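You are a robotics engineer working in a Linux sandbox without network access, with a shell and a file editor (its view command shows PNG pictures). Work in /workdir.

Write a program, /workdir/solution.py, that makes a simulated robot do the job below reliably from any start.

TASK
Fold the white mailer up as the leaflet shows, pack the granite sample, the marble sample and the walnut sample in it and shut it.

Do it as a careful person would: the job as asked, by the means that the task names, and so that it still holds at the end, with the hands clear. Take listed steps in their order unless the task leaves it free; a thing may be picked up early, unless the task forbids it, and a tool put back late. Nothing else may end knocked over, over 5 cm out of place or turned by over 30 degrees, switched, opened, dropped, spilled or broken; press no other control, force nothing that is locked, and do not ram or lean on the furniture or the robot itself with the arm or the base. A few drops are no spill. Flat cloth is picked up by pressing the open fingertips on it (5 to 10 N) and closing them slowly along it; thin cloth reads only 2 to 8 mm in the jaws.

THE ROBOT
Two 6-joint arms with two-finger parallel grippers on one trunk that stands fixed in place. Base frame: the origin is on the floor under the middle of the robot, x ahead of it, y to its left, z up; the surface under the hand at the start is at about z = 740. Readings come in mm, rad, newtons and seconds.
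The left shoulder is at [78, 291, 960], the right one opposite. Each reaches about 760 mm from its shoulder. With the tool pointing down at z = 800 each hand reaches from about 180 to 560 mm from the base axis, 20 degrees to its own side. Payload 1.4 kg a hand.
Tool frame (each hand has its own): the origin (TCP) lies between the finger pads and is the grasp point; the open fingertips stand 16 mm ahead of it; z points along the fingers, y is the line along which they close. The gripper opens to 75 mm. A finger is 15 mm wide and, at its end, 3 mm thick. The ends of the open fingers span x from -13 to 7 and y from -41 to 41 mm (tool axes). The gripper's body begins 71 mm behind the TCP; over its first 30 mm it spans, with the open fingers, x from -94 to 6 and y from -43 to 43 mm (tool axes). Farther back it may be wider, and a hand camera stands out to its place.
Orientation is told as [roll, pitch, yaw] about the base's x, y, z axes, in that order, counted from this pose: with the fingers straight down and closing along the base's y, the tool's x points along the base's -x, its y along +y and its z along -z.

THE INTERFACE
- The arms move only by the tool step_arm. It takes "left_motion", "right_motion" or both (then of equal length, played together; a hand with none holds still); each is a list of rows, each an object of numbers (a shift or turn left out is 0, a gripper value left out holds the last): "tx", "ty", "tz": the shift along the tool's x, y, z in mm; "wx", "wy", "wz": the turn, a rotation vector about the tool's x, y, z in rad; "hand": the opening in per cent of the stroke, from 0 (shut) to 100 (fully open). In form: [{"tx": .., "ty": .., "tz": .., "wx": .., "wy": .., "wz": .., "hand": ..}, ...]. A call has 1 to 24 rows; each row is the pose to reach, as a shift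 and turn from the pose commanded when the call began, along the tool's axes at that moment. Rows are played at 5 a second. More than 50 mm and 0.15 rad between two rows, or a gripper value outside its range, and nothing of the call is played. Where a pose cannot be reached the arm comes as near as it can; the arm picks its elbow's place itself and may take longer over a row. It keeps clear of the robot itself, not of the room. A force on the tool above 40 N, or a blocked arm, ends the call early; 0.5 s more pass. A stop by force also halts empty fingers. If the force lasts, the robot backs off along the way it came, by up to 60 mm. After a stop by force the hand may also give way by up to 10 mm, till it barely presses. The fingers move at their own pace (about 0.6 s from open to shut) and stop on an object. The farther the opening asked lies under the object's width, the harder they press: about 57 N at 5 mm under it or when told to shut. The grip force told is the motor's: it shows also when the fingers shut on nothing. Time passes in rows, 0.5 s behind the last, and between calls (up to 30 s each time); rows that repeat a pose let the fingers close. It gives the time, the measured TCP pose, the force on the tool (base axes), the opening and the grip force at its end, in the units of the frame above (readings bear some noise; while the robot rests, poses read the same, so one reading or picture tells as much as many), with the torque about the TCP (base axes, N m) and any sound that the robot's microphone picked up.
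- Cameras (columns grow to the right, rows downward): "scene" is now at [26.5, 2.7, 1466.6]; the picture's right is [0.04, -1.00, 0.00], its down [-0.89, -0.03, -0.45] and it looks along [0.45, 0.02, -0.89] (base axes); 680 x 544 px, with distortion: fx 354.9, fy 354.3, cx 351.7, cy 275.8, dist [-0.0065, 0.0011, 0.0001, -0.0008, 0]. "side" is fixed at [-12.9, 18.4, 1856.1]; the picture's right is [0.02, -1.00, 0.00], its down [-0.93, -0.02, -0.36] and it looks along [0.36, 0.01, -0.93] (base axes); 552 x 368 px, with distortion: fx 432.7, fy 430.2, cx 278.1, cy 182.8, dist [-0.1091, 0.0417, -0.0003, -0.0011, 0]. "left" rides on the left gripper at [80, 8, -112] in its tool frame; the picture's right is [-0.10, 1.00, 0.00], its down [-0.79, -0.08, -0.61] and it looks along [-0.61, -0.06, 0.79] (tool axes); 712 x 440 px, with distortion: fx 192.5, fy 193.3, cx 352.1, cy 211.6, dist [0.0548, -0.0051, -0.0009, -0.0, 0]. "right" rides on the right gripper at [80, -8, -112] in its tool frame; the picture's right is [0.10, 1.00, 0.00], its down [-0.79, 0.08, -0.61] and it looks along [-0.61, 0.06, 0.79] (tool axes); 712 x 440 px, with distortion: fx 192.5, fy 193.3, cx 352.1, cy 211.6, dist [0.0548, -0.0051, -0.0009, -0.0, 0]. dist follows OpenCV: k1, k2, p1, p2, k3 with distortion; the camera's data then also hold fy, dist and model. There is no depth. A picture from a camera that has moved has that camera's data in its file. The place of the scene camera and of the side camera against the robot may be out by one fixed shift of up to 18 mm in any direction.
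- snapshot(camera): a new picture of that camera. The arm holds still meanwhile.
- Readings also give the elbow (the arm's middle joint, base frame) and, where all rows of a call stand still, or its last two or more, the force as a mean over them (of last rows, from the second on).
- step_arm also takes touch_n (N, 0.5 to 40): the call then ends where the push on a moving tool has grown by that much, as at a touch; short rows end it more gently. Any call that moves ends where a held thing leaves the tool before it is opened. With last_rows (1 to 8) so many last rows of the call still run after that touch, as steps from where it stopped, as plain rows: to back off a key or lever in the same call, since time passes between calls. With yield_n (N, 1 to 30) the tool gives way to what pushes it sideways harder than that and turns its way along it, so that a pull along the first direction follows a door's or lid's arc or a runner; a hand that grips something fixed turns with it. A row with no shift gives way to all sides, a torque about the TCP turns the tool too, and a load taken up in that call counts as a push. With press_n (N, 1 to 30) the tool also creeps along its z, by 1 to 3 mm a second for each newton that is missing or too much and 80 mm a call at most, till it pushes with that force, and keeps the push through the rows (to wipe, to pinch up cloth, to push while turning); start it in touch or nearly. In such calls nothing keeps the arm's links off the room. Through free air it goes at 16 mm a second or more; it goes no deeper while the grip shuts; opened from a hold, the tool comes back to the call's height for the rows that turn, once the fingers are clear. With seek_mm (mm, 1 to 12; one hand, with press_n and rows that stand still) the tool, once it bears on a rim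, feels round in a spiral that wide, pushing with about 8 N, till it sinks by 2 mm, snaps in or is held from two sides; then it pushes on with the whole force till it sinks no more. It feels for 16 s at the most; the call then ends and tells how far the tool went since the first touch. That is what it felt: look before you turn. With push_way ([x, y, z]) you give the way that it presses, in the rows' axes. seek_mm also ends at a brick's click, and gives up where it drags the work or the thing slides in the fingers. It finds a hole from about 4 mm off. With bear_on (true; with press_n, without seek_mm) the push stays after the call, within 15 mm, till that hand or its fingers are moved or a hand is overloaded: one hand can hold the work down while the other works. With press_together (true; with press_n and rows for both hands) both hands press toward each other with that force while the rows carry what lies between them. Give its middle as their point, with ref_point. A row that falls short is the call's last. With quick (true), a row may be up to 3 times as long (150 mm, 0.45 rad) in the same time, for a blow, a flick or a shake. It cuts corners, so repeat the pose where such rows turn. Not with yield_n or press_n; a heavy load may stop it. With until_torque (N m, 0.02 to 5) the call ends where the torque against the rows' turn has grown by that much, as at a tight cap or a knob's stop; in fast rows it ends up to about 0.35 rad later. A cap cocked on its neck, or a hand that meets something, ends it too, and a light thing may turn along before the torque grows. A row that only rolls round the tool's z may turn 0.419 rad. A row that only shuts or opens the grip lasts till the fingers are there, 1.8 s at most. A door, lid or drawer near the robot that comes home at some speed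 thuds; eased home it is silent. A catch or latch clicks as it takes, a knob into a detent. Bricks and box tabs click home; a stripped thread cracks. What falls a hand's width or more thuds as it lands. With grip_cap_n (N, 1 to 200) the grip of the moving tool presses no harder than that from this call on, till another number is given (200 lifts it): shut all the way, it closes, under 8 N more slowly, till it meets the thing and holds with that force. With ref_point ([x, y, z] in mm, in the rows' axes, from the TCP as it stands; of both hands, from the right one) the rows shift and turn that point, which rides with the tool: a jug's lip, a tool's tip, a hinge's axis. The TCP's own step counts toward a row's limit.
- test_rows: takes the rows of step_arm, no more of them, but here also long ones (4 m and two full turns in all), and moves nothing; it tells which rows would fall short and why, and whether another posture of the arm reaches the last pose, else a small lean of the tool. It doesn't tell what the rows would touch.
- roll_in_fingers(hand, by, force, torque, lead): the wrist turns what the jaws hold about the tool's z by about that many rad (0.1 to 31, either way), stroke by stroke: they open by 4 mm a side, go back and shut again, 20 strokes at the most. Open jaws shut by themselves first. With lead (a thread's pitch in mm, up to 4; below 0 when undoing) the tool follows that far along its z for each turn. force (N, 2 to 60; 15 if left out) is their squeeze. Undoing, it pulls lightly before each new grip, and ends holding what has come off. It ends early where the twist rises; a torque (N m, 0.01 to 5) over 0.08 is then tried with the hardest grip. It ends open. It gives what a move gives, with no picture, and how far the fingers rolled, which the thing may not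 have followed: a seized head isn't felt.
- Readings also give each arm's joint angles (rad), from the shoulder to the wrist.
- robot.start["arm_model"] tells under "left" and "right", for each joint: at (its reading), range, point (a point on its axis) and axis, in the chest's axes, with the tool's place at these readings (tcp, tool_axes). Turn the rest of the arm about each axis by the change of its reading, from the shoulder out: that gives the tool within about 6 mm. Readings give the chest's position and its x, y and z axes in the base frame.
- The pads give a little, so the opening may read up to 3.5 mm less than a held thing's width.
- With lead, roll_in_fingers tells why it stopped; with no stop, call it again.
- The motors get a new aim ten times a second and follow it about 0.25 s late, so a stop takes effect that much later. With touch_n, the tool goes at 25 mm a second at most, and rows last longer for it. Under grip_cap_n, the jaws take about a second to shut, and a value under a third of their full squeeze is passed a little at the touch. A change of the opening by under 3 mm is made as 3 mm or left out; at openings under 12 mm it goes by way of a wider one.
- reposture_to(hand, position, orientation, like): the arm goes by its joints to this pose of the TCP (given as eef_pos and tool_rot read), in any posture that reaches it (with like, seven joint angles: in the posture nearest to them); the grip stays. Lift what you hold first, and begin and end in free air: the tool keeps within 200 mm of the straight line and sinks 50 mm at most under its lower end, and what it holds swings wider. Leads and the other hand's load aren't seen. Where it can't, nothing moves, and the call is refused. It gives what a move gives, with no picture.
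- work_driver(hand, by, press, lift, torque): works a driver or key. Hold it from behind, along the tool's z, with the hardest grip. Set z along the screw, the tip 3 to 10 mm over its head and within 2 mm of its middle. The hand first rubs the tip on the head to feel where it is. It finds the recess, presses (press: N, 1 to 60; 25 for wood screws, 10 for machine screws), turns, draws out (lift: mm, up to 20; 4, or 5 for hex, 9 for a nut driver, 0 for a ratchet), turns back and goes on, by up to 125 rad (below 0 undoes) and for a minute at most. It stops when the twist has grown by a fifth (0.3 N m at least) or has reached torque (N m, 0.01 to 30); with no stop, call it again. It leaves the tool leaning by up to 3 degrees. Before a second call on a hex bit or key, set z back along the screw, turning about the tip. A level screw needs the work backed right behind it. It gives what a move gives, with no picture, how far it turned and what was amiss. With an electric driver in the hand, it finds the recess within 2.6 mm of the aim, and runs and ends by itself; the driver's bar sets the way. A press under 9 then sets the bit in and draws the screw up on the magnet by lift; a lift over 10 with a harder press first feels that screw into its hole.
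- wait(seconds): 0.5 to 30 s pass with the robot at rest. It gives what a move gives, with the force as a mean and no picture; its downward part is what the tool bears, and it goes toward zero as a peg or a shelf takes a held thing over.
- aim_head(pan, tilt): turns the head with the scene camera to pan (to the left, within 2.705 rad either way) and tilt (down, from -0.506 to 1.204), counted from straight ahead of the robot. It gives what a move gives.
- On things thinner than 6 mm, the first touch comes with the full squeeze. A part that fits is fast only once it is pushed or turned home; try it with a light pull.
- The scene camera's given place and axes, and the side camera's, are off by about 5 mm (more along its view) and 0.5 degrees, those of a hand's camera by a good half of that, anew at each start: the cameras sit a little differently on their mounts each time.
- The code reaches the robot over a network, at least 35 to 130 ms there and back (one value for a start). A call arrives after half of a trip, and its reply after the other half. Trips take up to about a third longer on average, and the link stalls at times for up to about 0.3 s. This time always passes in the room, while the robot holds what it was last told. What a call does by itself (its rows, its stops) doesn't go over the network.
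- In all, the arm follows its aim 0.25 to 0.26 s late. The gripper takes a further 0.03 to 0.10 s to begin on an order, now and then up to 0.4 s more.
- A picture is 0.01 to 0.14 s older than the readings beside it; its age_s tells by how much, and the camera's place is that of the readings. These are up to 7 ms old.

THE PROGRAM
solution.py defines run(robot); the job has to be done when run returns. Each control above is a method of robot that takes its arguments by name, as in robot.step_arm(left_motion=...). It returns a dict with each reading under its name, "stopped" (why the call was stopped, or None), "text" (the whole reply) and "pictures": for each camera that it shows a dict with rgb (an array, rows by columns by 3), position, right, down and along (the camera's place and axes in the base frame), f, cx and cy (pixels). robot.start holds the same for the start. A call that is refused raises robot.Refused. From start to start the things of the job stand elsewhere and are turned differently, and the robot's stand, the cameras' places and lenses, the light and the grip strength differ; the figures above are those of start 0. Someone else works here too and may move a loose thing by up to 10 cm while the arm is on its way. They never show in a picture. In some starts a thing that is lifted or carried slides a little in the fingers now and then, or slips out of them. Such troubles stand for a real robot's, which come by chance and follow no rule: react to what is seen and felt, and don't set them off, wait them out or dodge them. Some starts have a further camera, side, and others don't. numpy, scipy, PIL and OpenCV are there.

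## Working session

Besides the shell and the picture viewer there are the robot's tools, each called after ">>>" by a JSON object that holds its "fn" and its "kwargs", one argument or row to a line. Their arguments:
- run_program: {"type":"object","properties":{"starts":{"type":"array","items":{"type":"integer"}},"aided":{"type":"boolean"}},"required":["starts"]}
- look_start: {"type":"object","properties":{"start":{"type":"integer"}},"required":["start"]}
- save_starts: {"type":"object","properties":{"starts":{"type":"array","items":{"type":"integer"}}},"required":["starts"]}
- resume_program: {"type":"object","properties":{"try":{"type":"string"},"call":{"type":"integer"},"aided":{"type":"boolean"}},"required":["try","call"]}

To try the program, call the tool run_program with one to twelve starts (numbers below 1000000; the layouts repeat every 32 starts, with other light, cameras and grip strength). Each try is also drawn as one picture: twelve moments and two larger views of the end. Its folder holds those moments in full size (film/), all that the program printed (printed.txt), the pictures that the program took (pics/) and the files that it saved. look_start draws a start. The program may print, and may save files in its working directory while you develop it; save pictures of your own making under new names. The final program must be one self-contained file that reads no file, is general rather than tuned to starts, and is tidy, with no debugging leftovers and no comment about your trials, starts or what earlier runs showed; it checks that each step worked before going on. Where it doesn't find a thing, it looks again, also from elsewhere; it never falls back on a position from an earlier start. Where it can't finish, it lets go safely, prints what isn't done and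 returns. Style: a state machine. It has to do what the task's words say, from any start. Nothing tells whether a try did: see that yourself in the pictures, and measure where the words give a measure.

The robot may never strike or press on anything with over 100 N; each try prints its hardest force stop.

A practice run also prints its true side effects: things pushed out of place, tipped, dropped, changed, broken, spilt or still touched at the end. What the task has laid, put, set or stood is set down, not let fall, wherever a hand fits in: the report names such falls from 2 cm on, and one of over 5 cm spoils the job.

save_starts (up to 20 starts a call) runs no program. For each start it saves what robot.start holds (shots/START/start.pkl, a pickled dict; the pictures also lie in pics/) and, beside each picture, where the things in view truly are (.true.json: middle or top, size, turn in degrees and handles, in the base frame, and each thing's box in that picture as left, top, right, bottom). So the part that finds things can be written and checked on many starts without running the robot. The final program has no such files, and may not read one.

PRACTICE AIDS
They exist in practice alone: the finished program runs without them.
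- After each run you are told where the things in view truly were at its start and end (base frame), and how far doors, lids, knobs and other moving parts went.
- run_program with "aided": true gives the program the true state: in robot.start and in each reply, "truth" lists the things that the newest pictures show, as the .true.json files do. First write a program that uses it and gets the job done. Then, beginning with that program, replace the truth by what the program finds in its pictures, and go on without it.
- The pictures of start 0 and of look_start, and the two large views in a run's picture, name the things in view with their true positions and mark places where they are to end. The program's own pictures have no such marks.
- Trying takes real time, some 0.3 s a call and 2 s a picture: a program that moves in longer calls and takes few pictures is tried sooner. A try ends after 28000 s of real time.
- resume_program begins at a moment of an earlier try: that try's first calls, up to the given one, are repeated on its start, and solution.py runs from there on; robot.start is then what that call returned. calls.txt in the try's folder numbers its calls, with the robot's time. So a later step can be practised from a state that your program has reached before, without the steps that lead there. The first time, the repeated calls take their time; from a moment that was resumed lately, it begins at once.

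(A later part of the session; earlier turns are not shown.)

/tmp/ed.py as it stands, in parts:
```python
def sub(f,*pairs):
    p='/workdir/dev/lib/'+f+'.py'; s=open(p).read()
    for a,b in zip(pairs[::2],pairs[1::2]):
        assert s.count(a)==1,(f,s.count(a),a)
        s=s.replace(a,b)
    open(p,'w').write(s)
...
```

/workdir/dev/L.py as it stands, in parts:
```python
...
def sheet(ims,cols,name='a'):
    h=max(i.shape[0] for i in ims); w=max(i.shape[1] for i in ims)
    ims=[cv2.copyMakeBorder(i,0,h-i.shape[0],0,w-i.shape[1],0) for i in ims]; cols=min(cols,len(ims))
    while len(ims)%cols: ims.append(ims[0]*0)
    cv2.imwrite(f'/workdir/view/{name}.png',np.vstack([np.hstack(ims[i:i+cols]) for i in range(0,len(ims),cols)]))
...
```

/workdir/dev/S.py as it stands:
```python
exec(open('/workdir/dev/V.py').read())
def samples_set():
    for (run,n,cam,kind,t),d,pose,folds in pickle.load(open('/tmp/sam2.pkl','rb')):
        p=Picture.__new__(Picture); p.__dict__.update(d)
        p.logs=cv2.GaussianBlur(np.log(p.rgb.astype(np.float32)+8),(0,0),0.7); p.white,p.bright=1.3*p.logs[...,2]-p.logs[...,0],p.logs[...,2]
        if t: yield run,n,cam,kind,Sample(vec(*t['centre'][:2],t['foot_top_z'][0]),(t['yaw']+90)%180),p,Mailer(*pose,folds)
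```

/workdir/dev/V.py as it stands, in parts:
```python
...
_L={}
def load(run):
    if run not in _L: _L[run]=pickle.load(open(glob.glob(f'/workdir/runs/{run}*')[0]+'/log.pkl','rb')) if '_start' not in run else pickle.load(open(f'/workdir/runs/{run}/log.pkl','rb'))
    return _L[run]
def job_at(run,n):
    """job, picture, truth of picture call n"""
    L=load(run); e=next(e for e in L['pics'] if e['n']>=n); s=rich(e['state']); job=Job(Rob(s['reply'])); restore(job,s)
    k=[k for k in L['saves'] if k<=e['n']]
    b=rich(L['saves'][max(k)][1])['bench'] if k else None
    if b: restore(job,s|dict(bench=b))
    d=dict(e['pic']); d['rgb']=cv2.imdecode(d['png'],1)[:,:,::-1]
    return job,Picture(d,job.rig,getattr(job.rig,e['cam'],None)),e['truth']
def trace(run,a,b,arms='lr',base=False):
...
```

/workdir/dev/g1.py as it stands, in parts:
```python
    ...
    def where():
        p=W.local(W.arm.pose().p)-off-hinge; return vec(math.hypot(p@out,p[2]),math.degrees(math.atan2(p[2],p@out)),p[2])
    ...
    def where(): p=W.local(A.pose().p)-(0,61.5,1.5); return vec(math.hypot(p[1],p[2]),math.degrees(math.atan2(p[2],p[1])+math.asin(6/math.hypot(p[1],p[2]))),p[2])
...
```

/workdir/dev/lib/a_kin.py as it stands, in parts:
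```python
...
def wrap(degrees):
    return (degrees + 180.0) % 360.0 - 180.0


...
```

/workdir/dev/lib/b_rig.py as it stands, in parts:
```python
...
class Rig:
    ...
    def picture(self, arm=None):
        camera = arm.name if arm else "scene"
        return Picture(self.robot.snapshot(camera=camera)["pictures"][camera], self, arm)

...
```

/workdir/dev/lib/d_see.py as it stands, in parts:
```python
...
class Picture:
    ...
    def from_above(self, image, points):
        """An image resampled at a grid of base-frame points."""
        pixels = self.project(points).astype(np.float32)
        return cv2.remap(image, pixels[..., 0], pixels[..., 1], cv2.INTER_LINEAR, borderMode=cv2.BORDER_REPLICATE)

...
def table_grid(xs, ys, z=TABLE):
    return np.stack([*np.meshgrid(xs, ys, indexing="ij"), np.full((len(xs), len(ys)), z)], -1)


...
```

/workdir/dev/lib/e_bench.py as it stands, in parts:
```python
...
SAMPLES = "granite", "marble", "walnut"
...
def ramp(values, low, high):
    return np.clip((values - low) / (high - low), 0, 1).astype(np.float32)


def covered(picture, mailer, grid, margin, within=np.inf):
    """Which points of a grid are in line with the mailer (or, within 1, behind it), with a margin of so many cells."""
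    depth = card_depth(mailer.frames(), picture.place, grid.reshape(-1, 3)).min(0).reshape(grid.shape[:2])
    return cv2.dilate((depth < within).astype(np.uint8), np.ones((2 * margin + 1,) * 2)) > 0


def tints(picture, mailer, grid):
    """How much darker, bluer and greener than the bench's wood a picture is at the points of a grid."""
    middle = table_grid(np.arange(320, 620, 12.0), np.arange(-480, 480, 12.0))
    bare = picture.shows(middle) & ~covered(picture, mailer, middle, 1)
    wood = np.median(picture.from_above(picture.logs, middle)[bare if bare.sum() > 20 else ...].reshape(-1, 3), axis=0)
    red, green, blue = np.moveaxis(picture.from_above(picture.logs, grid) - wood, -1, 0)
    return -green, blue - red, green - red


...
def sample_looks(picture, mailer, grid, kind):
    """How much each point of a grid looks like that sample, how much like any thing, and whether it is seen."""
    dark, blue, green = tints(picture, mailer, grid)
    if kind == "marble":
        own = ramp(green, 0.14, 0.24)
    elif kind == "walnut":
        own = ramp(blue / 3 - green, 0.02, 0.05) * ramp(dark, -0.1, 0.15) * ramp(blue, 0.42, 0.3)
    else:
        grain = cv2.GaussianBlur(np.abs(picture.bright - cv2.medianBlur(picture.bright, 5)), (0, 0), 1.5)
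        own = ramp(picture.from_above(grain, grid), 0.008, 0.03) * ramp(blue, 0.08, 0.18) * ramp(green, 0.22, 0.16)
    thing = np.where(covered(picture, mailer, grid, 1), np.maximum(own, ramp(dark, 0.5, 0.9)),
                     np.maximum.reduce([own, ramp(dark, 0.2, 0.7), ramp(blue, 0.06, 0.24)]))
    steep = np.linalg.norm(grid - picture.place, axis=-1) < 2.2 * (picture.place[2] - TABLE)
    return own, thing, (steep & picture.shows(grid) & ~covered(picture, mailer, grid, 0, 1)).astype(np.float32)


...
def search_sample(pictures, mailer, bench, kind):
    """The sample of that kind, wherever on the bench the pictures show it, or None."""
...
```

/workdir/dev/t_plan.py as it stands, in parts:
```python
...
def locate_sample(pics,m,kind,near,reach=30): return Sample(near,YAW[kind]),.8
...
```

View /workdir/view/a.png

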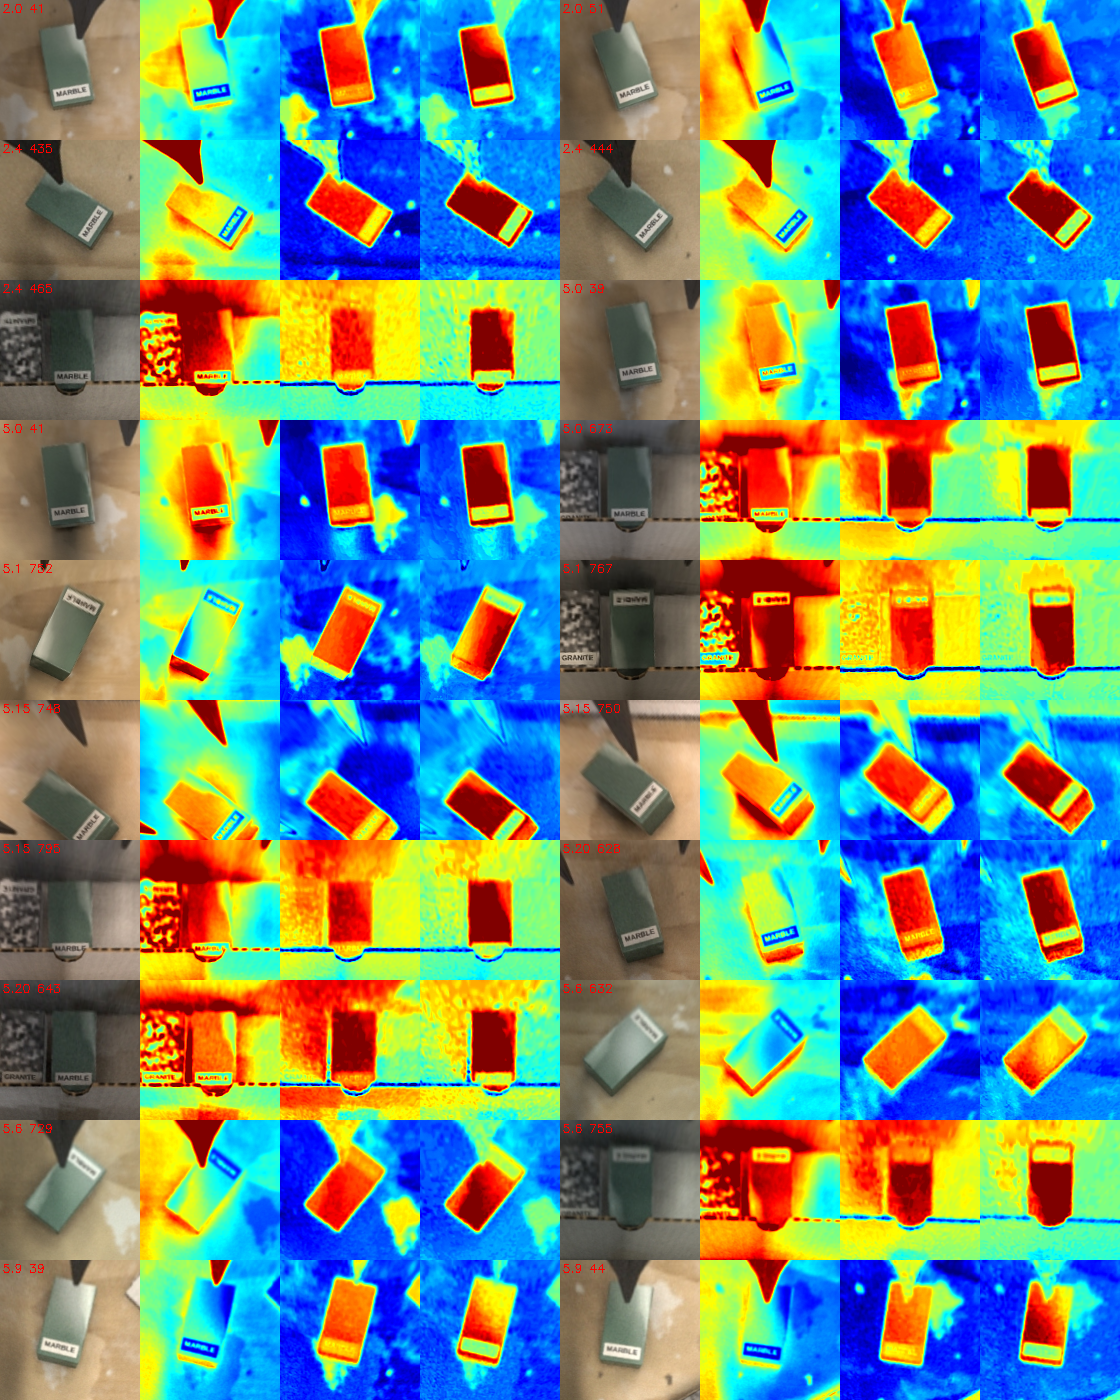

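```bash
cd /workdir/dev; cat > /tmp/a.py <<'E'
exec(open('/workdir/dev/S.py').read())
ims=[]
for run,n,cam,kind,t,p,m in samples_set():
    if (run[9:],n) not in [('0',39),('0',41),('9',729),('6',632),('15',750),('15',748),('0',609),('9',841)] or run[2]!='5': continue
    o=np.arange(-70,70,1.0); g=table_grid(t.p[0]-o,t.p[1]-o,t.p[2]+9); im=p.from_above(p.rgb,g)[:,:,::-1].copy()
    f=lambda v: cv2.applyColorMap((v*255).astype(np.uint8),cv2.COLORMAP_JET)
    cv2.putText(im,f'{run[2:3]}.{run[9:]} {n}',(2,12),0,.4,(0,0,255))
    ims.append(np.hstack([im]+[f(v) for v in sample_looks(p,m,g,kind)]))
    print(run,n,cam,kind,t,locate_sample([p],m,kind,t.p,36))
sheet(ims,2); print(len(ims))
E
python3 /tmp/a.py; grep -n "def spheres" -A22 lib/a_kin.py
```

```text
055_start0 39 left marble Sample(p=array([464., 324., 740.]), yaw=10.0) (Sample(p=array([470., 322., 740.]), yaw=8), np.float32(0.69906783))
055_start0 41 left marble Sample(p=array([456., 361., 740.]), yaw=7.0) (Sample(p=array([462., 367., 740.]), yaw=0), np.float32(0.6539801))
055_start0 609 left granite Sample(p=array([283., 331., 740.]), yaw=82.0) (Sample(p=array([291., 331., 740.]), yaw=60), np.float32(0.65556455))
055_start15 748 left marble Sample(p=array([546., 415., 740.]), yaw=50.0) (Sample(p=array([510., 421., 740.]), yaw=56), np.float32(0.62065583))
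055_start15 750 left marble Sample(p=array([567., 417., 740.]), yaw=50.0) (Sample(p=array([553., 425., 740.]), yaw=52), np.float32(0.6240455))
055_start6 632 left marble Sample(p=array([637., 264., 740.]), yaw=133.0) (Sample(p=array([641., 270., 740.]), yaw=132), np.float32(0.34535238))
055_start9 729 left marble Sample(p=array([498., 313., 740.]), yaw=171.0) (Sample(p=array([508., 317., 740.]), yaw=168), np.float32(0.25955197))
055_start9 841 left marble Sample(p=array([498., 313., 740.]), yaw=171.0) (Sample(p=array([506., 317., 740.]), yaw=168), np.float32(0.19540781))
8
206:    def spheres(self):
207-        """Centres and radii of spheres that cover the arm; the last three cover its camera."""
208-        tips, points = self.pose(), forward(self.side, self.joints)[2]
209-        fingers = [(x, way * (self.gap / 2 + r / 3), -back, r) for x, back, r in FINGER_SPHERES for way in (-1, 1)]
210-        hand = np.array(fingers + HAND_SPHERES)
211-        along = np.linspace(0, 1, 6)[:, None]
212-        links = np.vstack([points[1] + (points[2] - points[1]) * along, points[2] + (points[3] - points[2]) * along,
213-                           points[4], points[4] - 45 * tips.R[:, 2]])
214-        return np.vstack([links, tips.p + hand[:, :3] @ tips.R.T]), np.concatenate([np.full(14, 54.0), hand[:, 3]])
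215-
216-    def solve(self, step):
217-        """The joint angles to command for a step, or None."""
218-        goal = step.p - step.R @ TIP
219-        p, R = goal, step.R
220-        q = inverse(self.side, p, R)
221-        for _ in range(2):
222-            if q is None:
223-                return None
224-            at, turned = self.true_tcp(q)
225-            p, R = p + goal - at, step.R @ turned.T @ R
226-            q = inverse(self.side, p, R)
227-        if q is not None and step.push.any():
228-            _, _, points, axes = forward(self.side, q)
```

View /workdir/view/a.png

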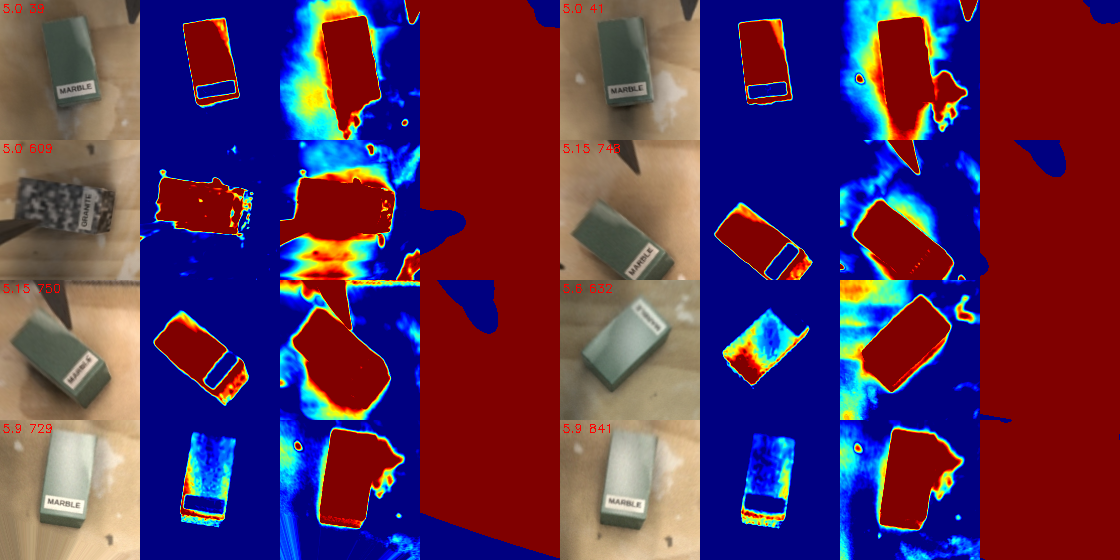

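```bash
cd /workdir/dev; awk -F'[][]' '$2>=715 && $2<=800' ../runs/055_start15/log.txt | cut -c1-200; cat > /tmp/a.py <<'E'
exec(open('/workdir/dev/V.py').read())
L=load('055_start15')
for e in L['pics']:
    if 735<e['n']<785: print(e['n'],e['cam'],e['pic'].get('age_s'),np.round(e['pic']['position']),e['truth']['marble sample']['centre'])
trace('055_start15',744,752,'l',True)
E
python3 /tmp/a.py; sed -n 744,752p ../runs/055_start15/calls.txt | cut -c1-200
```

```text
[723]    track 3 share 0.88 moved 3.4 [385.  -20.7 270.1]
[723]    = [385.  -20.7 270.1]/[396. -19. -90.] front=89/90 back=91/88 lid=-8/-8 li=90/86 rw=-3/-4 ri=90/86  gra=[394. 336.  96.]/[410. 334. 749.  95.] mar=[501. 405.  52.]/[516. 413. 749.  51.] wal=[
[723] >>> pack granite 1 t=1307 real=2233
[725]    locate granite [396. 340.  96.] 0.77 [410. 334. 749.  95.]
[741]    locate granite [394.9  26.3   0. ] 0.80 [398.  29. 752. 179.]
[746]    = [385.2 -20.1 270.1]/[396. -19. -90.] front=89/90 back=91/89 lid=-8/-8 li=90/86 rw=-4/-4 ri=90/86  gra=in[-51.   4.]/[398.  29. 752. 179.] mar=[501. 405.  52.]/[516. 413. 749.  51.] wal=[ 61
[746] >>> pack marble  t=1340 real=2281
[748]    locate marble [505. 419.  48.] 0.70 [546. 415. 749.  50.]
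[750]    locate marble [531. 421. 140.] 0.28 [567. 417. 749.  50.]
[750]    TROUBLE <run_path>.Trouble: the marble sample is not where it was ['pack_sample 1760', 'approach 1709']
[766]    = [384.6 -20.2 270.1]/[396. -19. -90.] front=89/90 back=91/89 lid=-9/-8 li=90/86 rw=-5/-4 ri=90/86  gra=in[-51.   4.]/[398.  29. 752. 179.] mar=?/[567. 417. 749.  50.] wal=[ 615. -470.  108.]
[766] >>> find samples 1 t=1360 real=2304
[778]    = [385.4 -19.6 270.2]/[396. -19. -90.] front=88/90 back=91/89 lid=-9/-8 li=90/86 rw=-5/-4 ri=90/86  gra=in[-51.   4.]/[398.  29. 752. 179.] mar=[554. 418.  52.]/[567. 417. 749.  50.] wal=[ 61
[778] >>> pack marble 1 t=1370 real=2323
[780]    locate marble [556. 424.  48.] 0.67 [567. 417. 749.  50.]
[782]    locate marble [556. 426.  48.] 0.72 [567. 417. 749.  50.]
[796]    locate marble [395.4  -3.6 100. ] 0.37 [396. -21. 752.   1.]
740 left 0.092 [250.  33. 915.] [516.0, 413.0, 749.0]
741 scene 0.086 [  27.   -0. 1467.] [516.0, 413.0, 749.0]
744 scene 0.113 [  27.   -0. 1467.] [516.0, 413.0, 749.0]
745 left 0.096 [295. 308. 964.] [516.0, 413.0, 749.0]
746 right 0.093 [ 289. -364.  965.] [516.0, 413.0, 749.0]
748 left 0.114 [414. 307. 878.] [546.0, 415.0, 749.0]
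750 left 0.108 [412. 328. 879.] [567.0, 417.0, 749.0]
764 scene 0.087 [  27.   -0. 1467.] [567.0, 417.0, 749.0]
765 left 0.114 [294. 310. 963.] [567.0, 417.0, 749.0]
766 right 0.091 [ 289. -363.  965.] [567.0, 417.0, 749.0]
768 scene 0.101 [  27.   -0. 1467.] [567.0, 417.0, 749.0]
769 left 0.084 [294. 310. 963.] [567.0, 417.0, 749.0]
770 right 0.105 [ 289. -363.  965.] [567.0, 417.0, 749.0]
772 scene 0.097 [  27.   -0. 1467.] [567.0, 417.0, 749.0]
773 left 0.113 [ 153.  469. 1040.] [567.0, 417.0, 749.0]
774 right 0.101 [ 147. -468. 1042.] [567.0, 417.0, 749.0]
776 scene 0.113 [  27.   -0. 1467.] [567.0, 417.0, 749.0]
777 left 0.106 [293. 310. 964.] [567.0, 417.0, 749.0]
778 right 0.1 [ 288. -363.  966.] [567.0, 417.0, 749.0]
780 left 0.089 [468. 319. 879.] [567.0, 417.0, 749.0]
782 left 0.094 [463. 333. 878.] [567.0, 417.0, 749.0]
747 l aim[496.1 398.7  58. ] at[496.1 398.3  57.5] F[-5 -1  2] g75
749 l aim[499.6 413.1  58. ] at[499.  413.1  58.8] F[-3 -1  1] g75
751 l aim[499.  413.1  58.8] at[499.1 413.2  59.1] F[ 0 -1  0] g75
752 l aim[499.  413.1  58.8] at[499.1 413.1  59.1] F[0 0 0] g75
744 1340.2 s snapshot
745 1340.3 s snapshot
746 1340.3 s snapshot
747 1344.8 s step_arm
748 1344.8 s snapshot
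749 1345.9 s step_arm
750 1345.9 s snapshot
751 1346.8 s step_arm
752 1347.6 s step_arm
```

```bash
cd /workdir/dev; cat lib/b_rig.py
```

```text
# ---------------------------------------------------------------- motion

class Trouble(Exception):
    """A step of the job did not work."""


class Rig:
    """Both arms, moved through true fingertip poses."""

    def __init__(self, robot):
        self.robot = robot
        self.carrying, self.clicks = False, 0
        self.head_terms = np.zeros(6)
        self.left, self.right = self.arms = Arm("left"), Arm("right")
        self.take(robot.start)
        for arm in self.arms:
            arm.resync()
            arm.adrift = False

    def take(self, reply):
        self.reply = reply
        for arm in self.arms:
            arm.take(reply)

    def other(self, arm):
        return self.left if arm is self.right else self.right

    def move(self, *jobs, speed=25.0, **options):
        """Moves arms along straight lines through their steps, at so many mm a row. False if it was stopped."""
        plans = []
        for arm, way in jobs:
            at, steps = arm.aim, []
            for step in way if isinstance(way, list) else [way]:
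                count = max(np.linalg.norm(step.p - at.p) / speed, np.linalg.norm(rotvec(at.R.T @ step.R)) / 0.11,
                            np.linalg.norm(step.push - at.push) / 5, 1)
                count = math.ceil(count - 1e-6)
                steps += [blend(at, step, i / count) for i in range(1, count + 1)]
                at = step
            plans.append((arm, [(step, arm.solve(step._replace(p=step.p + arm.trim))) for step in steps]))
        return self.play(plans, options)

    def swing(self, *jobs):
        """Moves arms by their joints through free air, each through its steps."""
        plans = []
        for arm, way in jobs:
            arm.trim = np.zeros(3)
            at, rows = inverse(arm.side, *arm.command), []
            at = arm.joints if at is None else at
            for step in way if isinstance(way, list) else [way]:
                q = arm.solve(step)
                if q is None:
                    raise Trouble(f"the {arm.name} hand can't reach {step.p.round()}")
                count = math.ceil(max(np.abs(q - at)[:3].sum() / 0.1, np.abs(q - at).sum() / 0.2, 1))
                rows += [(step, kept_clear(arm.side, at + (q - at) * i / count)) for i in range(1, count)] + [(step, q)]
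                at = q
            plans.append((arm, rows))
        return self.play(plans, {})

    def play(self, plans, options):
        """Plays rows of (step, joint angles). A call that ends because card slid off the fingers is taken up again."""
        plans = [(arm, self.spaced(arm, rows)) for arm, rows in plans]
        length = max(len(rows) for _, rows in plans)
        holding = [(arm, arm.aim) for arm in self.arms if arm not in dict(plans)]
        plans = [(arm, rows + rows[-1:] * (length - len(rows))) for arm, rows in plans]
        for first in range(0, length, 24):
            motion = {}
            for arm, rows in plans:
                p0, R0 = arm.command
                motion[arm.name + "_motion"] = [
                    dict(zip(("tx", "ty", "tz", "wx", "wy", "wz", "hand"),
                             map(float, (*R0.T @ (p - p0), *rotvec(R0.T @ R), np.clip(step.grip / 0.75, 0, 100)))))
                    for step, p, R in rows[first:first + 24]]
            self.take(self.robot.step_arm(**motion, **options))
            self.clicks += "".join(re.findall("heard:.*", self.reply["text"])).count("click")
            halted = self.reply["stopped"] or "short" in self.reply["text"]
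            for arm, rows in plans:
                step, p, R = rows[first:first + 24][-1]
                arm.aim, arm.command = step, (p, R)
            for arm in self.arms if self.reply["stopped"] else dict(plans) if halted else ():
                arm.resync()
            lost = re.search(r"row (\d+).*held thing left", self.reply["text"])
            if lost and not self.carrying:
                if holding:
                    self.move(*holding, speed=4)
                done = min(first + int(lost[1]), length - 1)
                return self.play([(arm, [(step, inverse(arm.side, p, R)) for step, p, R in rows[done:]])
                                  for arm, rows in plans], options)
            if halted and "touch_n" in options and self.reply["stopped"]:
                return False
            if halted:
                raise Trouble("a move ended early: " + str(self.reply["stopped"] or "out of reach"))
        return True

    @staticmethod
    def spaced(arm, rows):
        """TCP poses for the rows' joint angles, with more rows put in where one would be too long."""
        out, at = [], Step(*arm.command)
        for step, q in rows:
            if joint_room(q) < 0.004:
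                raise Trouble(f"the {arm.name} hand can't reach {step.p.round()}")
            to = Step(*forward(arm.side, q)[:2])
            count = math.ceil(max(np.linalg.norm(to.p - at.p) / 45, np.linalg.norm(rotvec(at.R.T @ to.R)) / 0.14, 0.5))
            out += [(step, *blend(at, to, i / count)[:2]) for i in range(1, count + 1)]
            at = to
        return out

    def settle(self, *arms, tolerance=0.8, **pressing):
        """Takes out what the soft joints leave of the way: in free air, or along a top that is pressed on."""
        for _ in range(3):
            errors = [(arm, (arm.aim.p - arm.pose().p) * [1, 1, not pressing]) for arm in arms]
            errors = [(arm, error) for arm, error in errors if np.linalg.norm(error) > tolerance]
            if not errors:
                return
            for arm, error in errors:
                arm.trim = np.clip(arm.trim + 0.9 * error, -8, 8)
            self.move(*[(arm, arm.aim) for arm in arms], **pressing)

    def anchor(self, *arms):
        """Makes the commanded poses known again, in free air."""
        for arm in arms:
            place, angles, joints = (self.reply[arm.name + key] for key in ("_eef_pos", "_tool_rot", "_joint angles"))
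            arm.resync()
            with suppress(self.robot.Refused):
                self.take(self.robot.reposture_to(hand=arm.name, position=place, orientation=angles, like=joints))
                arm.adrift = False

    def picture(self, arm=None):
        camera = arm.name if arm else "scene"
        return Picture(self.robot.snapshot(camera=camera)["pictures"][camera], self, arm)

    def wait(self, seconds):
        self.take(self.robot.wait(seconds=seconds))
```

```bash
cd /workdir/dev; cat > /tmp/a.py <<'E'
exec(open('/workdir/dev/S.py').read())
ims=[]; last=None
for run,n,cam,kind,t,p,m in samples_set():
    if kind=='marble' or cam=='scene' or (run,kind,tuple(t.p.round(-2)))==last or t.p[2]>741: continue
    last=run,kind,tuple(t.p.round(-2))
    o=np.arange(-65,65,1.15); g=table_grid(t.p[0]-o,t.p[1]-o,t.p[2]+18); im=p.from_above(p.rgb,g)[:,:,::-1].copy(); d,b,gr=tints(p,m,g)
    f=lambda v,lo,hi: cv2.applyColorMap((ramp(v,lo,hi)*255).astype(np.uint8),cv2.COLORMAP_JET)
    cv2.putText(im,f'{run[2:3]}.{run[9:]} {n}',(2,12),0,.4,(0,0,255))
    ims.append(np.hstack([im,f(d,-.6,1.0),f(b,-.1,.5),f(b/3-gr,-.1,.15) if kind=='walnut' else f(gr,-.1,.3),f(sample_looks(p,m,g,kind)[0],0,1)]))
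sheet(ims,2); print(len(ims))
E
python3 /tmp/a.py
```

```text
25
```

View /workdir/view/a.png

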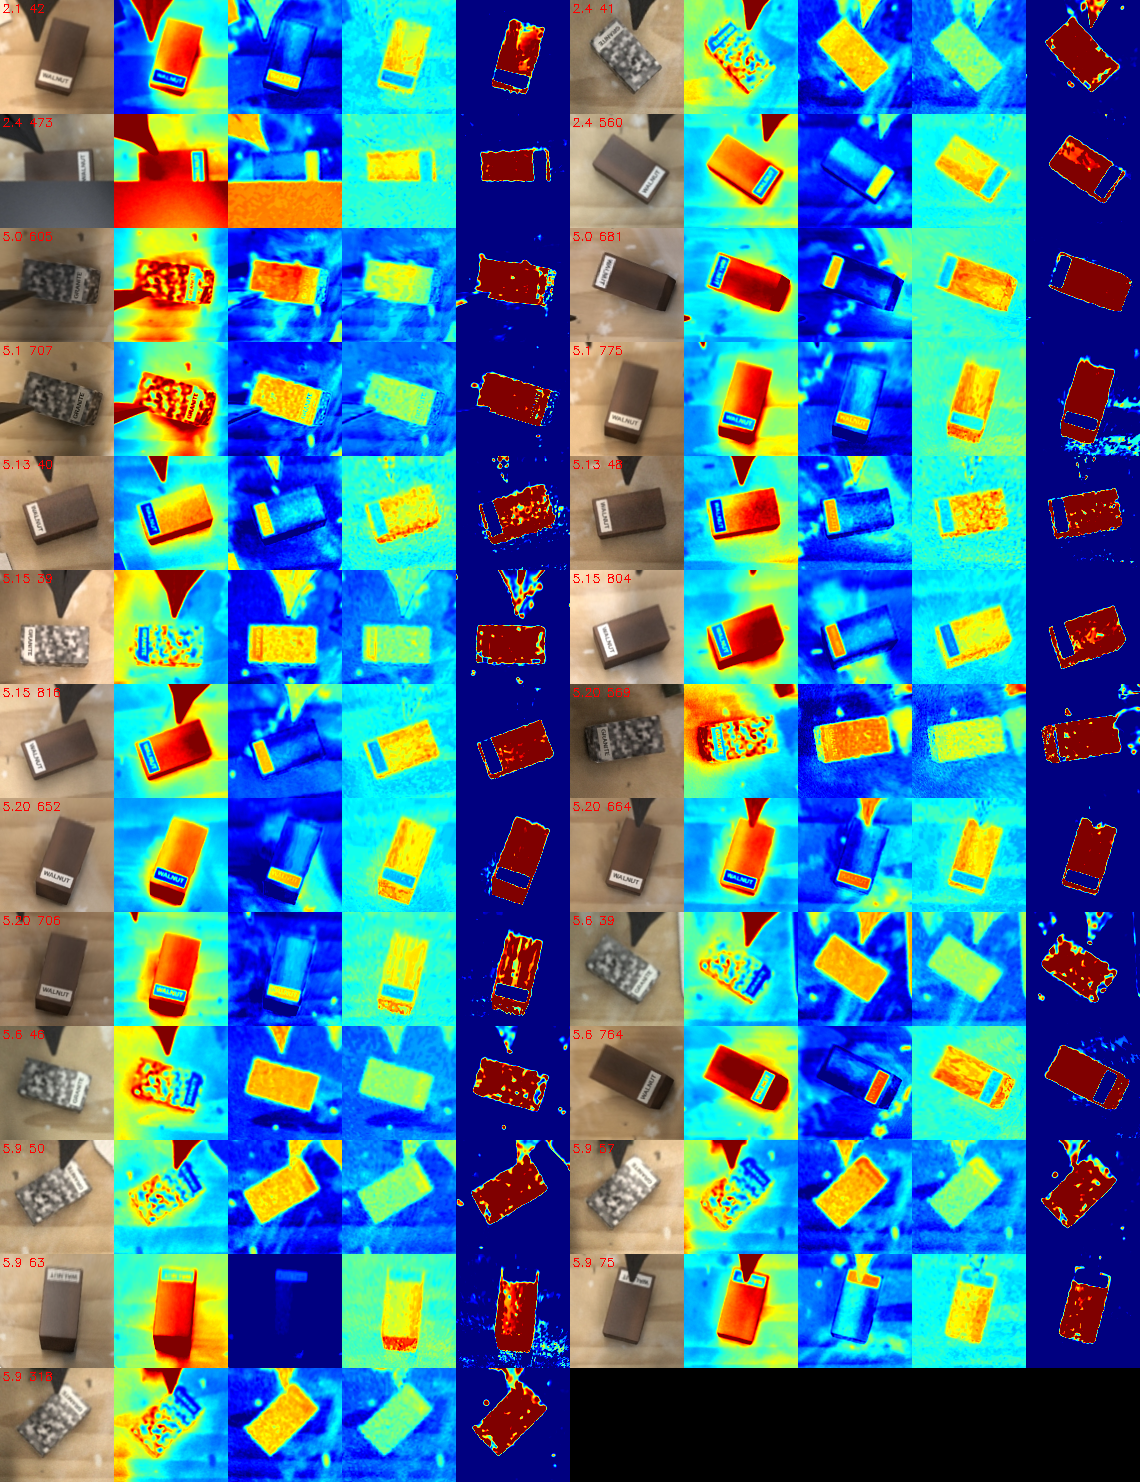

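```bash
cd /workdir/dev; cat > /tmp/e.py <<'E'
exec(open('/workdir/dev/ed.py').read())
sub('e_bench','''    wood = np.median(picture.from_above(picture.logs, middle)[bare if bare.sum() > 20 else ...].reshape(-1, 3), axis=0)
''','''    colours = picture.from_above(picture.logs, middle)[bare if bare.sum() > 20 else ...].reshape(-1, 3)
    blueness = colours[:, 2] - colours[:, 0]
    wood = np.median(colours[blueness < np.percentile(blueness, 15) + 0.17], axis=0)
''',
'own = ramp(green, 0.14, 0.24)','own = ramp(green, 0.12, 0.19)',
'''    thing = np.where(covered(picture, mailer, grid, 1), np.maximum(own, ramp(dark, 0.5, 0.9)),
                     np.maximum.reduce([own, ramp(dark, 0.2, 0.7), ramp(blue, 0.06, 0.24)]))
''','''    thing = np.maximum(own, ramp(blue, 0.12, 0.24) * ~covered(picture, mailer, grid, 1))
''')
E
cp lib/e_bench.py /tmp/e_old.py; cat ed.py
cat > t_sam3.py <<'E'
exec(open('/workdir/dev/S.py').read())
rng=np.random.default_rng(0); R={}
for run,n,cam,kind,t,p,m in samples_set():
    if cam=='scene': continue
    inbox=t.p[2]>741
    s,sure=locate_sample([p],m,kind,t.p+[*rng.normal(0,4,2),0],36)
    null=max(locate_sample([p],m,kind,t.p+[*d,0],20)[1] for d in ([(0,100),(-80,-50)] if not inbox else [(0,52),(0,-52)]))
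    R.setdefault((kind,inbox),[]).append((abs(wrap(2*(s.yaw-t.yaw)))/2,sure,null,run[2]+'.'+run[9:],n,np.linalg.norm((s.p-t.p)[:2])))
for k,v in R.items():
    a=np.array([x[:3] for x in v]); print(k,len(v),'yaw med/max %.1f %.1f'%(np.median(a[:,0]),a[:,0].max()),'sure min/med %.2f %.2f'%(a[:,1].min(),np.median(a[:,1])),'null max %.2f'%a[:,2].max(),
      [(x[3],x[4],round(x[0]),round(float(x[1]),2),round(float(x[2]),2),round(x[5])) for x in v if x[0]>6 or x[1]<.45 or x[2]>.25 or x[5]>18][:8])
E
python3 t_sam3.py; python3 /tmp/e.py; echo NEW; python3 t_sam3.py
```

```text
def sub(f,*pairs):
    p='/workdir/dev/lib/'+f+'.py'; s=open(p).read()
    for a,b in zip(pairs[::2],pairs[1::2]):
        assert s.count(a)==1,(f,s.count(a),a)
        s=s.replace(a,b)
    open(p,'w').write(s)
def between(f,a,b,new):
    p='/workdir/dev/lib/'+f+'.py'; s=open(p).read(); i=s.index(a); j=s.index(b,i) if b else len(s); open(p,'w').write(s[:i]+new+s[j:])
('marble', np.False_) 32 yaw med/max 2.5 10.0 sure min/med 0.20 0.59 null max 0.26 [('2.4', 435, 8, 0.64, 0.0, 2), ('5.0', 41, 7, 0.66, 0.0, 7), ('5.15', 748, 10, 0.6, 0.26, 37), ('5.6', 632, 3, 0.36, -0.0, 7), ('5.6', 680, 1, 0.3, -0.0, 6), ('5.6', 723, 1, 0.42, -0.0, 7), ('5.9', 39, 2, 0.38, 0.0, 11), ('5.9', 729, 3, 0.26, 0.0, 9)]
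('walnut', np.False_) 28 yaw med/max 2.5 23.0 sure min/med 0.37 0.71 null max 0.08 [('2.4', 523, 23, 0.37, 0.0, 11), ('2.4', 549, 15, 0.51, 0.0, 10), ('2.4', 551, 7, 0.68, 0.0, 7), ('2.4', 553, 11, 0.61, 0.0, 8)]
('granite', np.False_) 25 yaw med/max 2.0 18.0 sure min/med 0.66 0.77 null max 0.19 [('5.0', 605, 18, 0.66, 0.08, 10), ('5.0', 609, 10, 0.73, 0.09, 7), ('5.15', 39, 4, 0.75, 0.05, 19), ('5.15', 46, 2, 0.76, 0.0, 18)]
('granite', np.True_) 7 yaw med/max 1.0 89.0 sure min/med 0.67 0.80 null max 0.49 [('2.4', 427, 87, 0.71, 0.47, 26), ('5.0', 650, 3, 0.84, 0.36, 24), ('5.1', 744, 1, 0.84, 0.36, 7), ('5.15', 740, 1, 0.81, 0.36, 0), ('5.20', 620, 89, 0.67, 0.49, 14), ('5.6', 623, 0, 0.8, 0.31, 17), ('5.9', 721, 0, 0.74, 0.38, 28)]
('marble', np.True_) 6 yaw med/max 77.0 89.0 sure min/med 0.46 0.50 null max 0.27 [('2.4', 465, 79, 0.49, 0.25, 24), ('5.0', 673, 75, 0.51, 0.26, 27), ('5.1', 767, 59, 0.46, 0.27, 8), ('5.15', 795, 81, 0.47, 0.24, 18), ('5.20', 643, 64, 0.52, 0.26, 15), ('5.6', 755, 89, 0.5, 0.24, 20)]
('walnut', np.True_) 6 yaw med/max 76.5 87.0 sure min/med 0.41 0.49 null max 0.34 [('2.4', 579, 79, 0.49, 0.34, 23), ('5.0', 699, 86, 0.49, 0.32, 14), ('5.1', 790, 74, 0.48, 0.32, 19), ('5.15', 835, 4, 0.73, 0.27, 21), ('5.20', 718, 87, 0.41, 0.31, 26), ('5.6', 782, 74, 0.49, 0.3, 23)]
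NEW
('marble', np.False_) 32 yaw med/max 1.5 3.0 sure min/med 0.55 0.73 null max 0.31 [('5.15', 748, 2, 0.74, 0.31, 37)]
('walnut', np.False_) 28 yaw med/max 2.5 15.0 sure min/med 0.37 0.73 null max 0.11 [('2.4', 473, 7, 0.56, 0.0, 4), ('2.4', 523, 15, 0.37, 0.0, 6), ('2.4', 549, 7, 0.5, 0.0, 3)]
('granite', np.False_) 25 yaw med/max 2.0 6.0 sure min/med 0.75 0.79 null max 0.19 [('5.15', 39, 4, 0.75, 0.05, 19), ('5.15', 46, 6, 0.77, 0.01, 18), ('5.15', 696, 2, 0.79, 0.15, 18)]
('granite', np.True_) 7 yaw med/max 1.0 89.0 sure min/med 0.66 0.80 null max 0.47 [('2.4', 427, 87, 0.71, 0.47, 26), ('5.0', 650, 3, 0.85, 0.35, 29), ('5.1', 744, 1, 0.87, 0.36, 16), ('5.15', 740, 1, 0.85, 0.36, 12), ('5.20', 620, 89, 0.66, 0.42, 14), ('5.6', 623, 0, 0.8, 0.3, 13), ('5.9', 721, 0, 0.74, 0.38, 28)]
('marble', np.True_) 6 yaw med/max 1.0 3.0 sure min/med 0.80 0.83 null max 0.41 [('2.4', 465, 1, 0.8, 0.25, 2), ('5.0', 673, 1, 0.88, 0.33, 7), ('5.15', 795, 3, 0.84, 0.29, 18), ('5.20', 643, 0, 0.8, 0.41, 13), ('5.6', 755, 1, 0.83, 0.29, 17)]
('walnut', np.True_) 6 yaw med/max 2.5 4.0 sure min/med 0.63 0.73 null max 0.34 [('2.4', 579, 3, 0.72, 0.34, 33), ('5.0', 699, 2, 0.65, 0.31, 14), ('5.1', 790, 2, 0.73, 0.32, 32), ('5.15', 835, 4, 0.74, 0.33, 15), ('5.20', 718, 3, 0.63, 0.33, 34), ('5.6', 782, 2, 0.75, 0.3, 35)]
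```

```bash
cd /workdir/dev; grep -v "track" ../runs/055_start21/log.txt | head -14 | cut -c1-260; cat > t_find.py <<'E'
exec(open('/workdir/dev/V.py').read())
import os
runs=sys.argv[1:] or sorted(os.path.basename(r) for r in glob.glob('/workdir/runs/05[25]_start*'))
for run in runs:
    L=load(run); starts=[n for n,(name,_) in sorted(L['saves'].items()) if name=='find samples'][:2]
    for n0 in starts:
        n1=min(k for k in L['saves'] if k>n0); ns=[e['n'] for e in L['pics'] if n0<e['n']<=n1][:-3]
        for i in range(0,len(ns),3):
            J=[job_at(run,n) for n in ns[i:i+3]]; job,T=J[-1][0],J[-1][2]; out=f'{run} {ns[i]} '
            for k in SAMPLES:
                t=T.get(k+' sample'); best=[]
                _l=locate_sample
                def locate_sample(*a): r=_l(*a); best.append(r); return r
                s=search_sample([j[1] for j in J],job.mailer,job.bench,k); locate_sample=_l
                best.sort(key=lambda r:-r[1]); b=best[0]; second=[r[1] for r in best if np.linalg.norm(r[0].p-b[0].p)>40] or [0]
                out+=f' | {k[:3]} {b[1]:.2f}/{second[0]:.2f} '+(f"{(b[0].p[:2]-t['centre'][:2]).round()} {wrap(2*(b[0].yaw-t['yaw']-90))/2:.0f}" if t else '?')+('' if s else ' MISSED')
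            print(out)
    _L.clear()
E
python3 t_find.py
```

```text
[0] >>> survey  t=0 real=0
[5]    = [ 415.6  114.5 -115.8]/[ 416.  111. -116.] 
[5] >>> calibrate  t=8 real=14
[30]    = [ 407.6  115.8 -115.7]/[ 416.  111. -116.] 
[30] >>> find samples  t=42 real=63
[42]    = [ 407.7  116.  -115.7]/[ 416.  111. -116.]  gra=[239. 390.  12.]/[249. 383. 749.  12.] mar=?/[438. 405. 749.  87.] wal=[ 339. -385.  172.]/[ 349. -390.  749.  173.]
[42] >>> find samples 1 t=54 real=89
[54]    = [ 407.5  115.8 -115.7]/[ 416.  111. -116.]  gra=[239. 390.  12.]/[249. 383. 749.  12.] mar=?/[438. 405. 749.  87.] wal=[ 339. -385.  172.]/[ 349. -390.  749.  173.]
[54] >>> find samples 2 t=63 real=109
[66]    = [ 407.4  115.9 -115.7]/[ 416.  111. -116.]  gra=[239. 390.  12.]/[249. 383. 749.  12.] mar=?/[438. 405. 749.  87.] wal=[ 339. -385.  172.]/[ 349. -390.  749.  173.]
[66] >>> find samples 3 t=73 real=128
[78]    = [ 407.4  116.1 -115.7]/[ 416.  111. -116.]  gra=[239. 390.  12.]/[249. 383. 749.  12.] mar=?/[438. 405. 749.  87.] wal=[ 339. -385.  172.]/[ 349. -390.  749.  173.]
[78] >>> find samples 4 t=82 real=149
[90]    = [ 407.4  115.8 -115.7]/[ 416.  111. -116.]  gra=[239. 390.  12.]/[249. 383. 749.  12.] mar=?/[438. 405. 749.  87.] wal=[ 339. -385.  172.]/[ 349. -390.  749.  173.]
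052_start0 33  | gra 0.72/0.27 [9. 8.] -6 | mar 0.69/0.28 [3. 1.] 6 | wal 0.71/0.00 [3. 0.] -2
052_start1 33  | gra 0.72/0.48 [8. 5.] -1 | mar 0.65/-0.00 [3. 5.] -6 | wal 0.65/0.00 [ 2. -3.] 0
052_start1 62  | gra 0.71/0.42 [ 4. -5.] -1 | mar 0.59/0.02 [6. 4.] -2 | wal 0.74/0.01 [ 1. -2.] 0
052_start4 33  | gra 0.78/0.26 [ 3. -1.] 2 | mar 0.68/0.01 [4. 0.] 0 | wal 0.68/0.00 [ 4. -1.] 3
052_start4 495  | gra 0.63/0.22 [6. 4.] 3 | mar 0.70/0.02 [ 5. -2.] -1 | wal 0.72/0.00 [2. 0.] 3
055_start0 31  | gra 0.71/0.23 [9. 6.] -6 | mar 0.66/0.28 [ 3. -1.] 6 | wal 0.73/0.00 [5. 0.] -6
055_start0 59  | gra 0.74/0.38 [7. 1.] -2 | mar 0.71/0.30 [4. 0.] 1 | wal 0.80/0.00 [6. 0.] 2
055_start1 31  | gra 0.71/0.46 [8. 5.] -1 | mar 0.65/-0.01 [3. 5.] -6 | wal 0.67/0.00 [ 1. -2.] -4
055_start13 31  | gra 0.72/0.42 [5. 5.] 3 | mar 0.67/0.16 [5. 1.] -7 | wal 0.75/0.00 [-1. -1.] 0
055_start15 31  | gra 0.71/0.50 [-11.   2.] -8 | mar 0.65/0.29 [-15.  -2.] 5 | wal 0.74/0.00 [-7. -1.] 3
055_start15 768  | gra 0.68/0.38 [-13.  -1.] 13 | mar 0.15/0.15 [-272.  168.] -62 MISSED | wal 0.00/0.00 [-269.  550.] -73 MISSED
055_start15 772  | gra 0.75/0.49 [ 1. -3.] -7 | mar 0.69/0.01 [-13.   0.] -2 | wal 0.73/0.01 [-7. -3.] -1
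055_start20 31  | gra 0.79/0.50 [ 2. -2.] 5 | mar 0.64/0.11 [ 2. -4.] 4 | wal 0.65/0.02 [ 0. -4.] -4
055_start20 596  | gra 0.71/0.46 [ 3. -3.] 5 | mar 0.67/0.19 [-1. -4.] 0 | wal 0.01/0.00 [ 83. -25.] -24 MISSED
055_start21 32  | gra 0.76/0.31 [-6.  5.] 4 | mar 0.53/0.31 [-8.  6.] -7 | wal 0.72/0.06 [-8.  3.] -5
055_start21 36  | gra 0.72/0.36 [-5.  9.] 8 | mar 0.35/0.31 [-5.  6.] 9 MISSED | wal 0.70/0.03 [-12.   5.] -1
055_start21 44  | gra 0.72/0.38 [-5. 10.] 8 | mar 0.36/0.32 [-3. 10.] -11 MISSED | wal 0.69/0.00 [-10.   5.] -1
055_start21 48  | gra 0.76/0.31 [-6.  7.] 4 | mar 0.52/0.32 [-6.  7.] -7 | wal 0.72/0.08 [-8.  3.] -1
055_start6 31  | gra 0.67/0.49 [1. 3.] -3 | mar 0.66/0.07 [12.  4.] 3 | wal 0.74/-0.00 [9. 2.] -3
055_start6 651  | gra 0.71/0.40 [-17.  11.] 88 | mar 0.65/0.05 [7. 2.] -1 | wal 0.77/0.03 [7. 3.] -3
055_start9 31  | gra 0.78/0.29 [13.  3.] 0 | mar 0.66/0.05 [8. 4.] -6 | wal 0.67/0.00 [5. 1.] -3
055_start9 747  | gra 0.70/0.30 [ 4. 15.] -88 | mar 0.62/0.04 [ 7. -1.] 1 | wal 0.69/-0.00 [-4.  2.] -1
055_start9 751  | gra 0.70/0.28 [21. -1.] 8 | mar 0.67/0.03 [11.  0.] -7 | wal 0.63/-0.00 [ 6. -1.] -5
```

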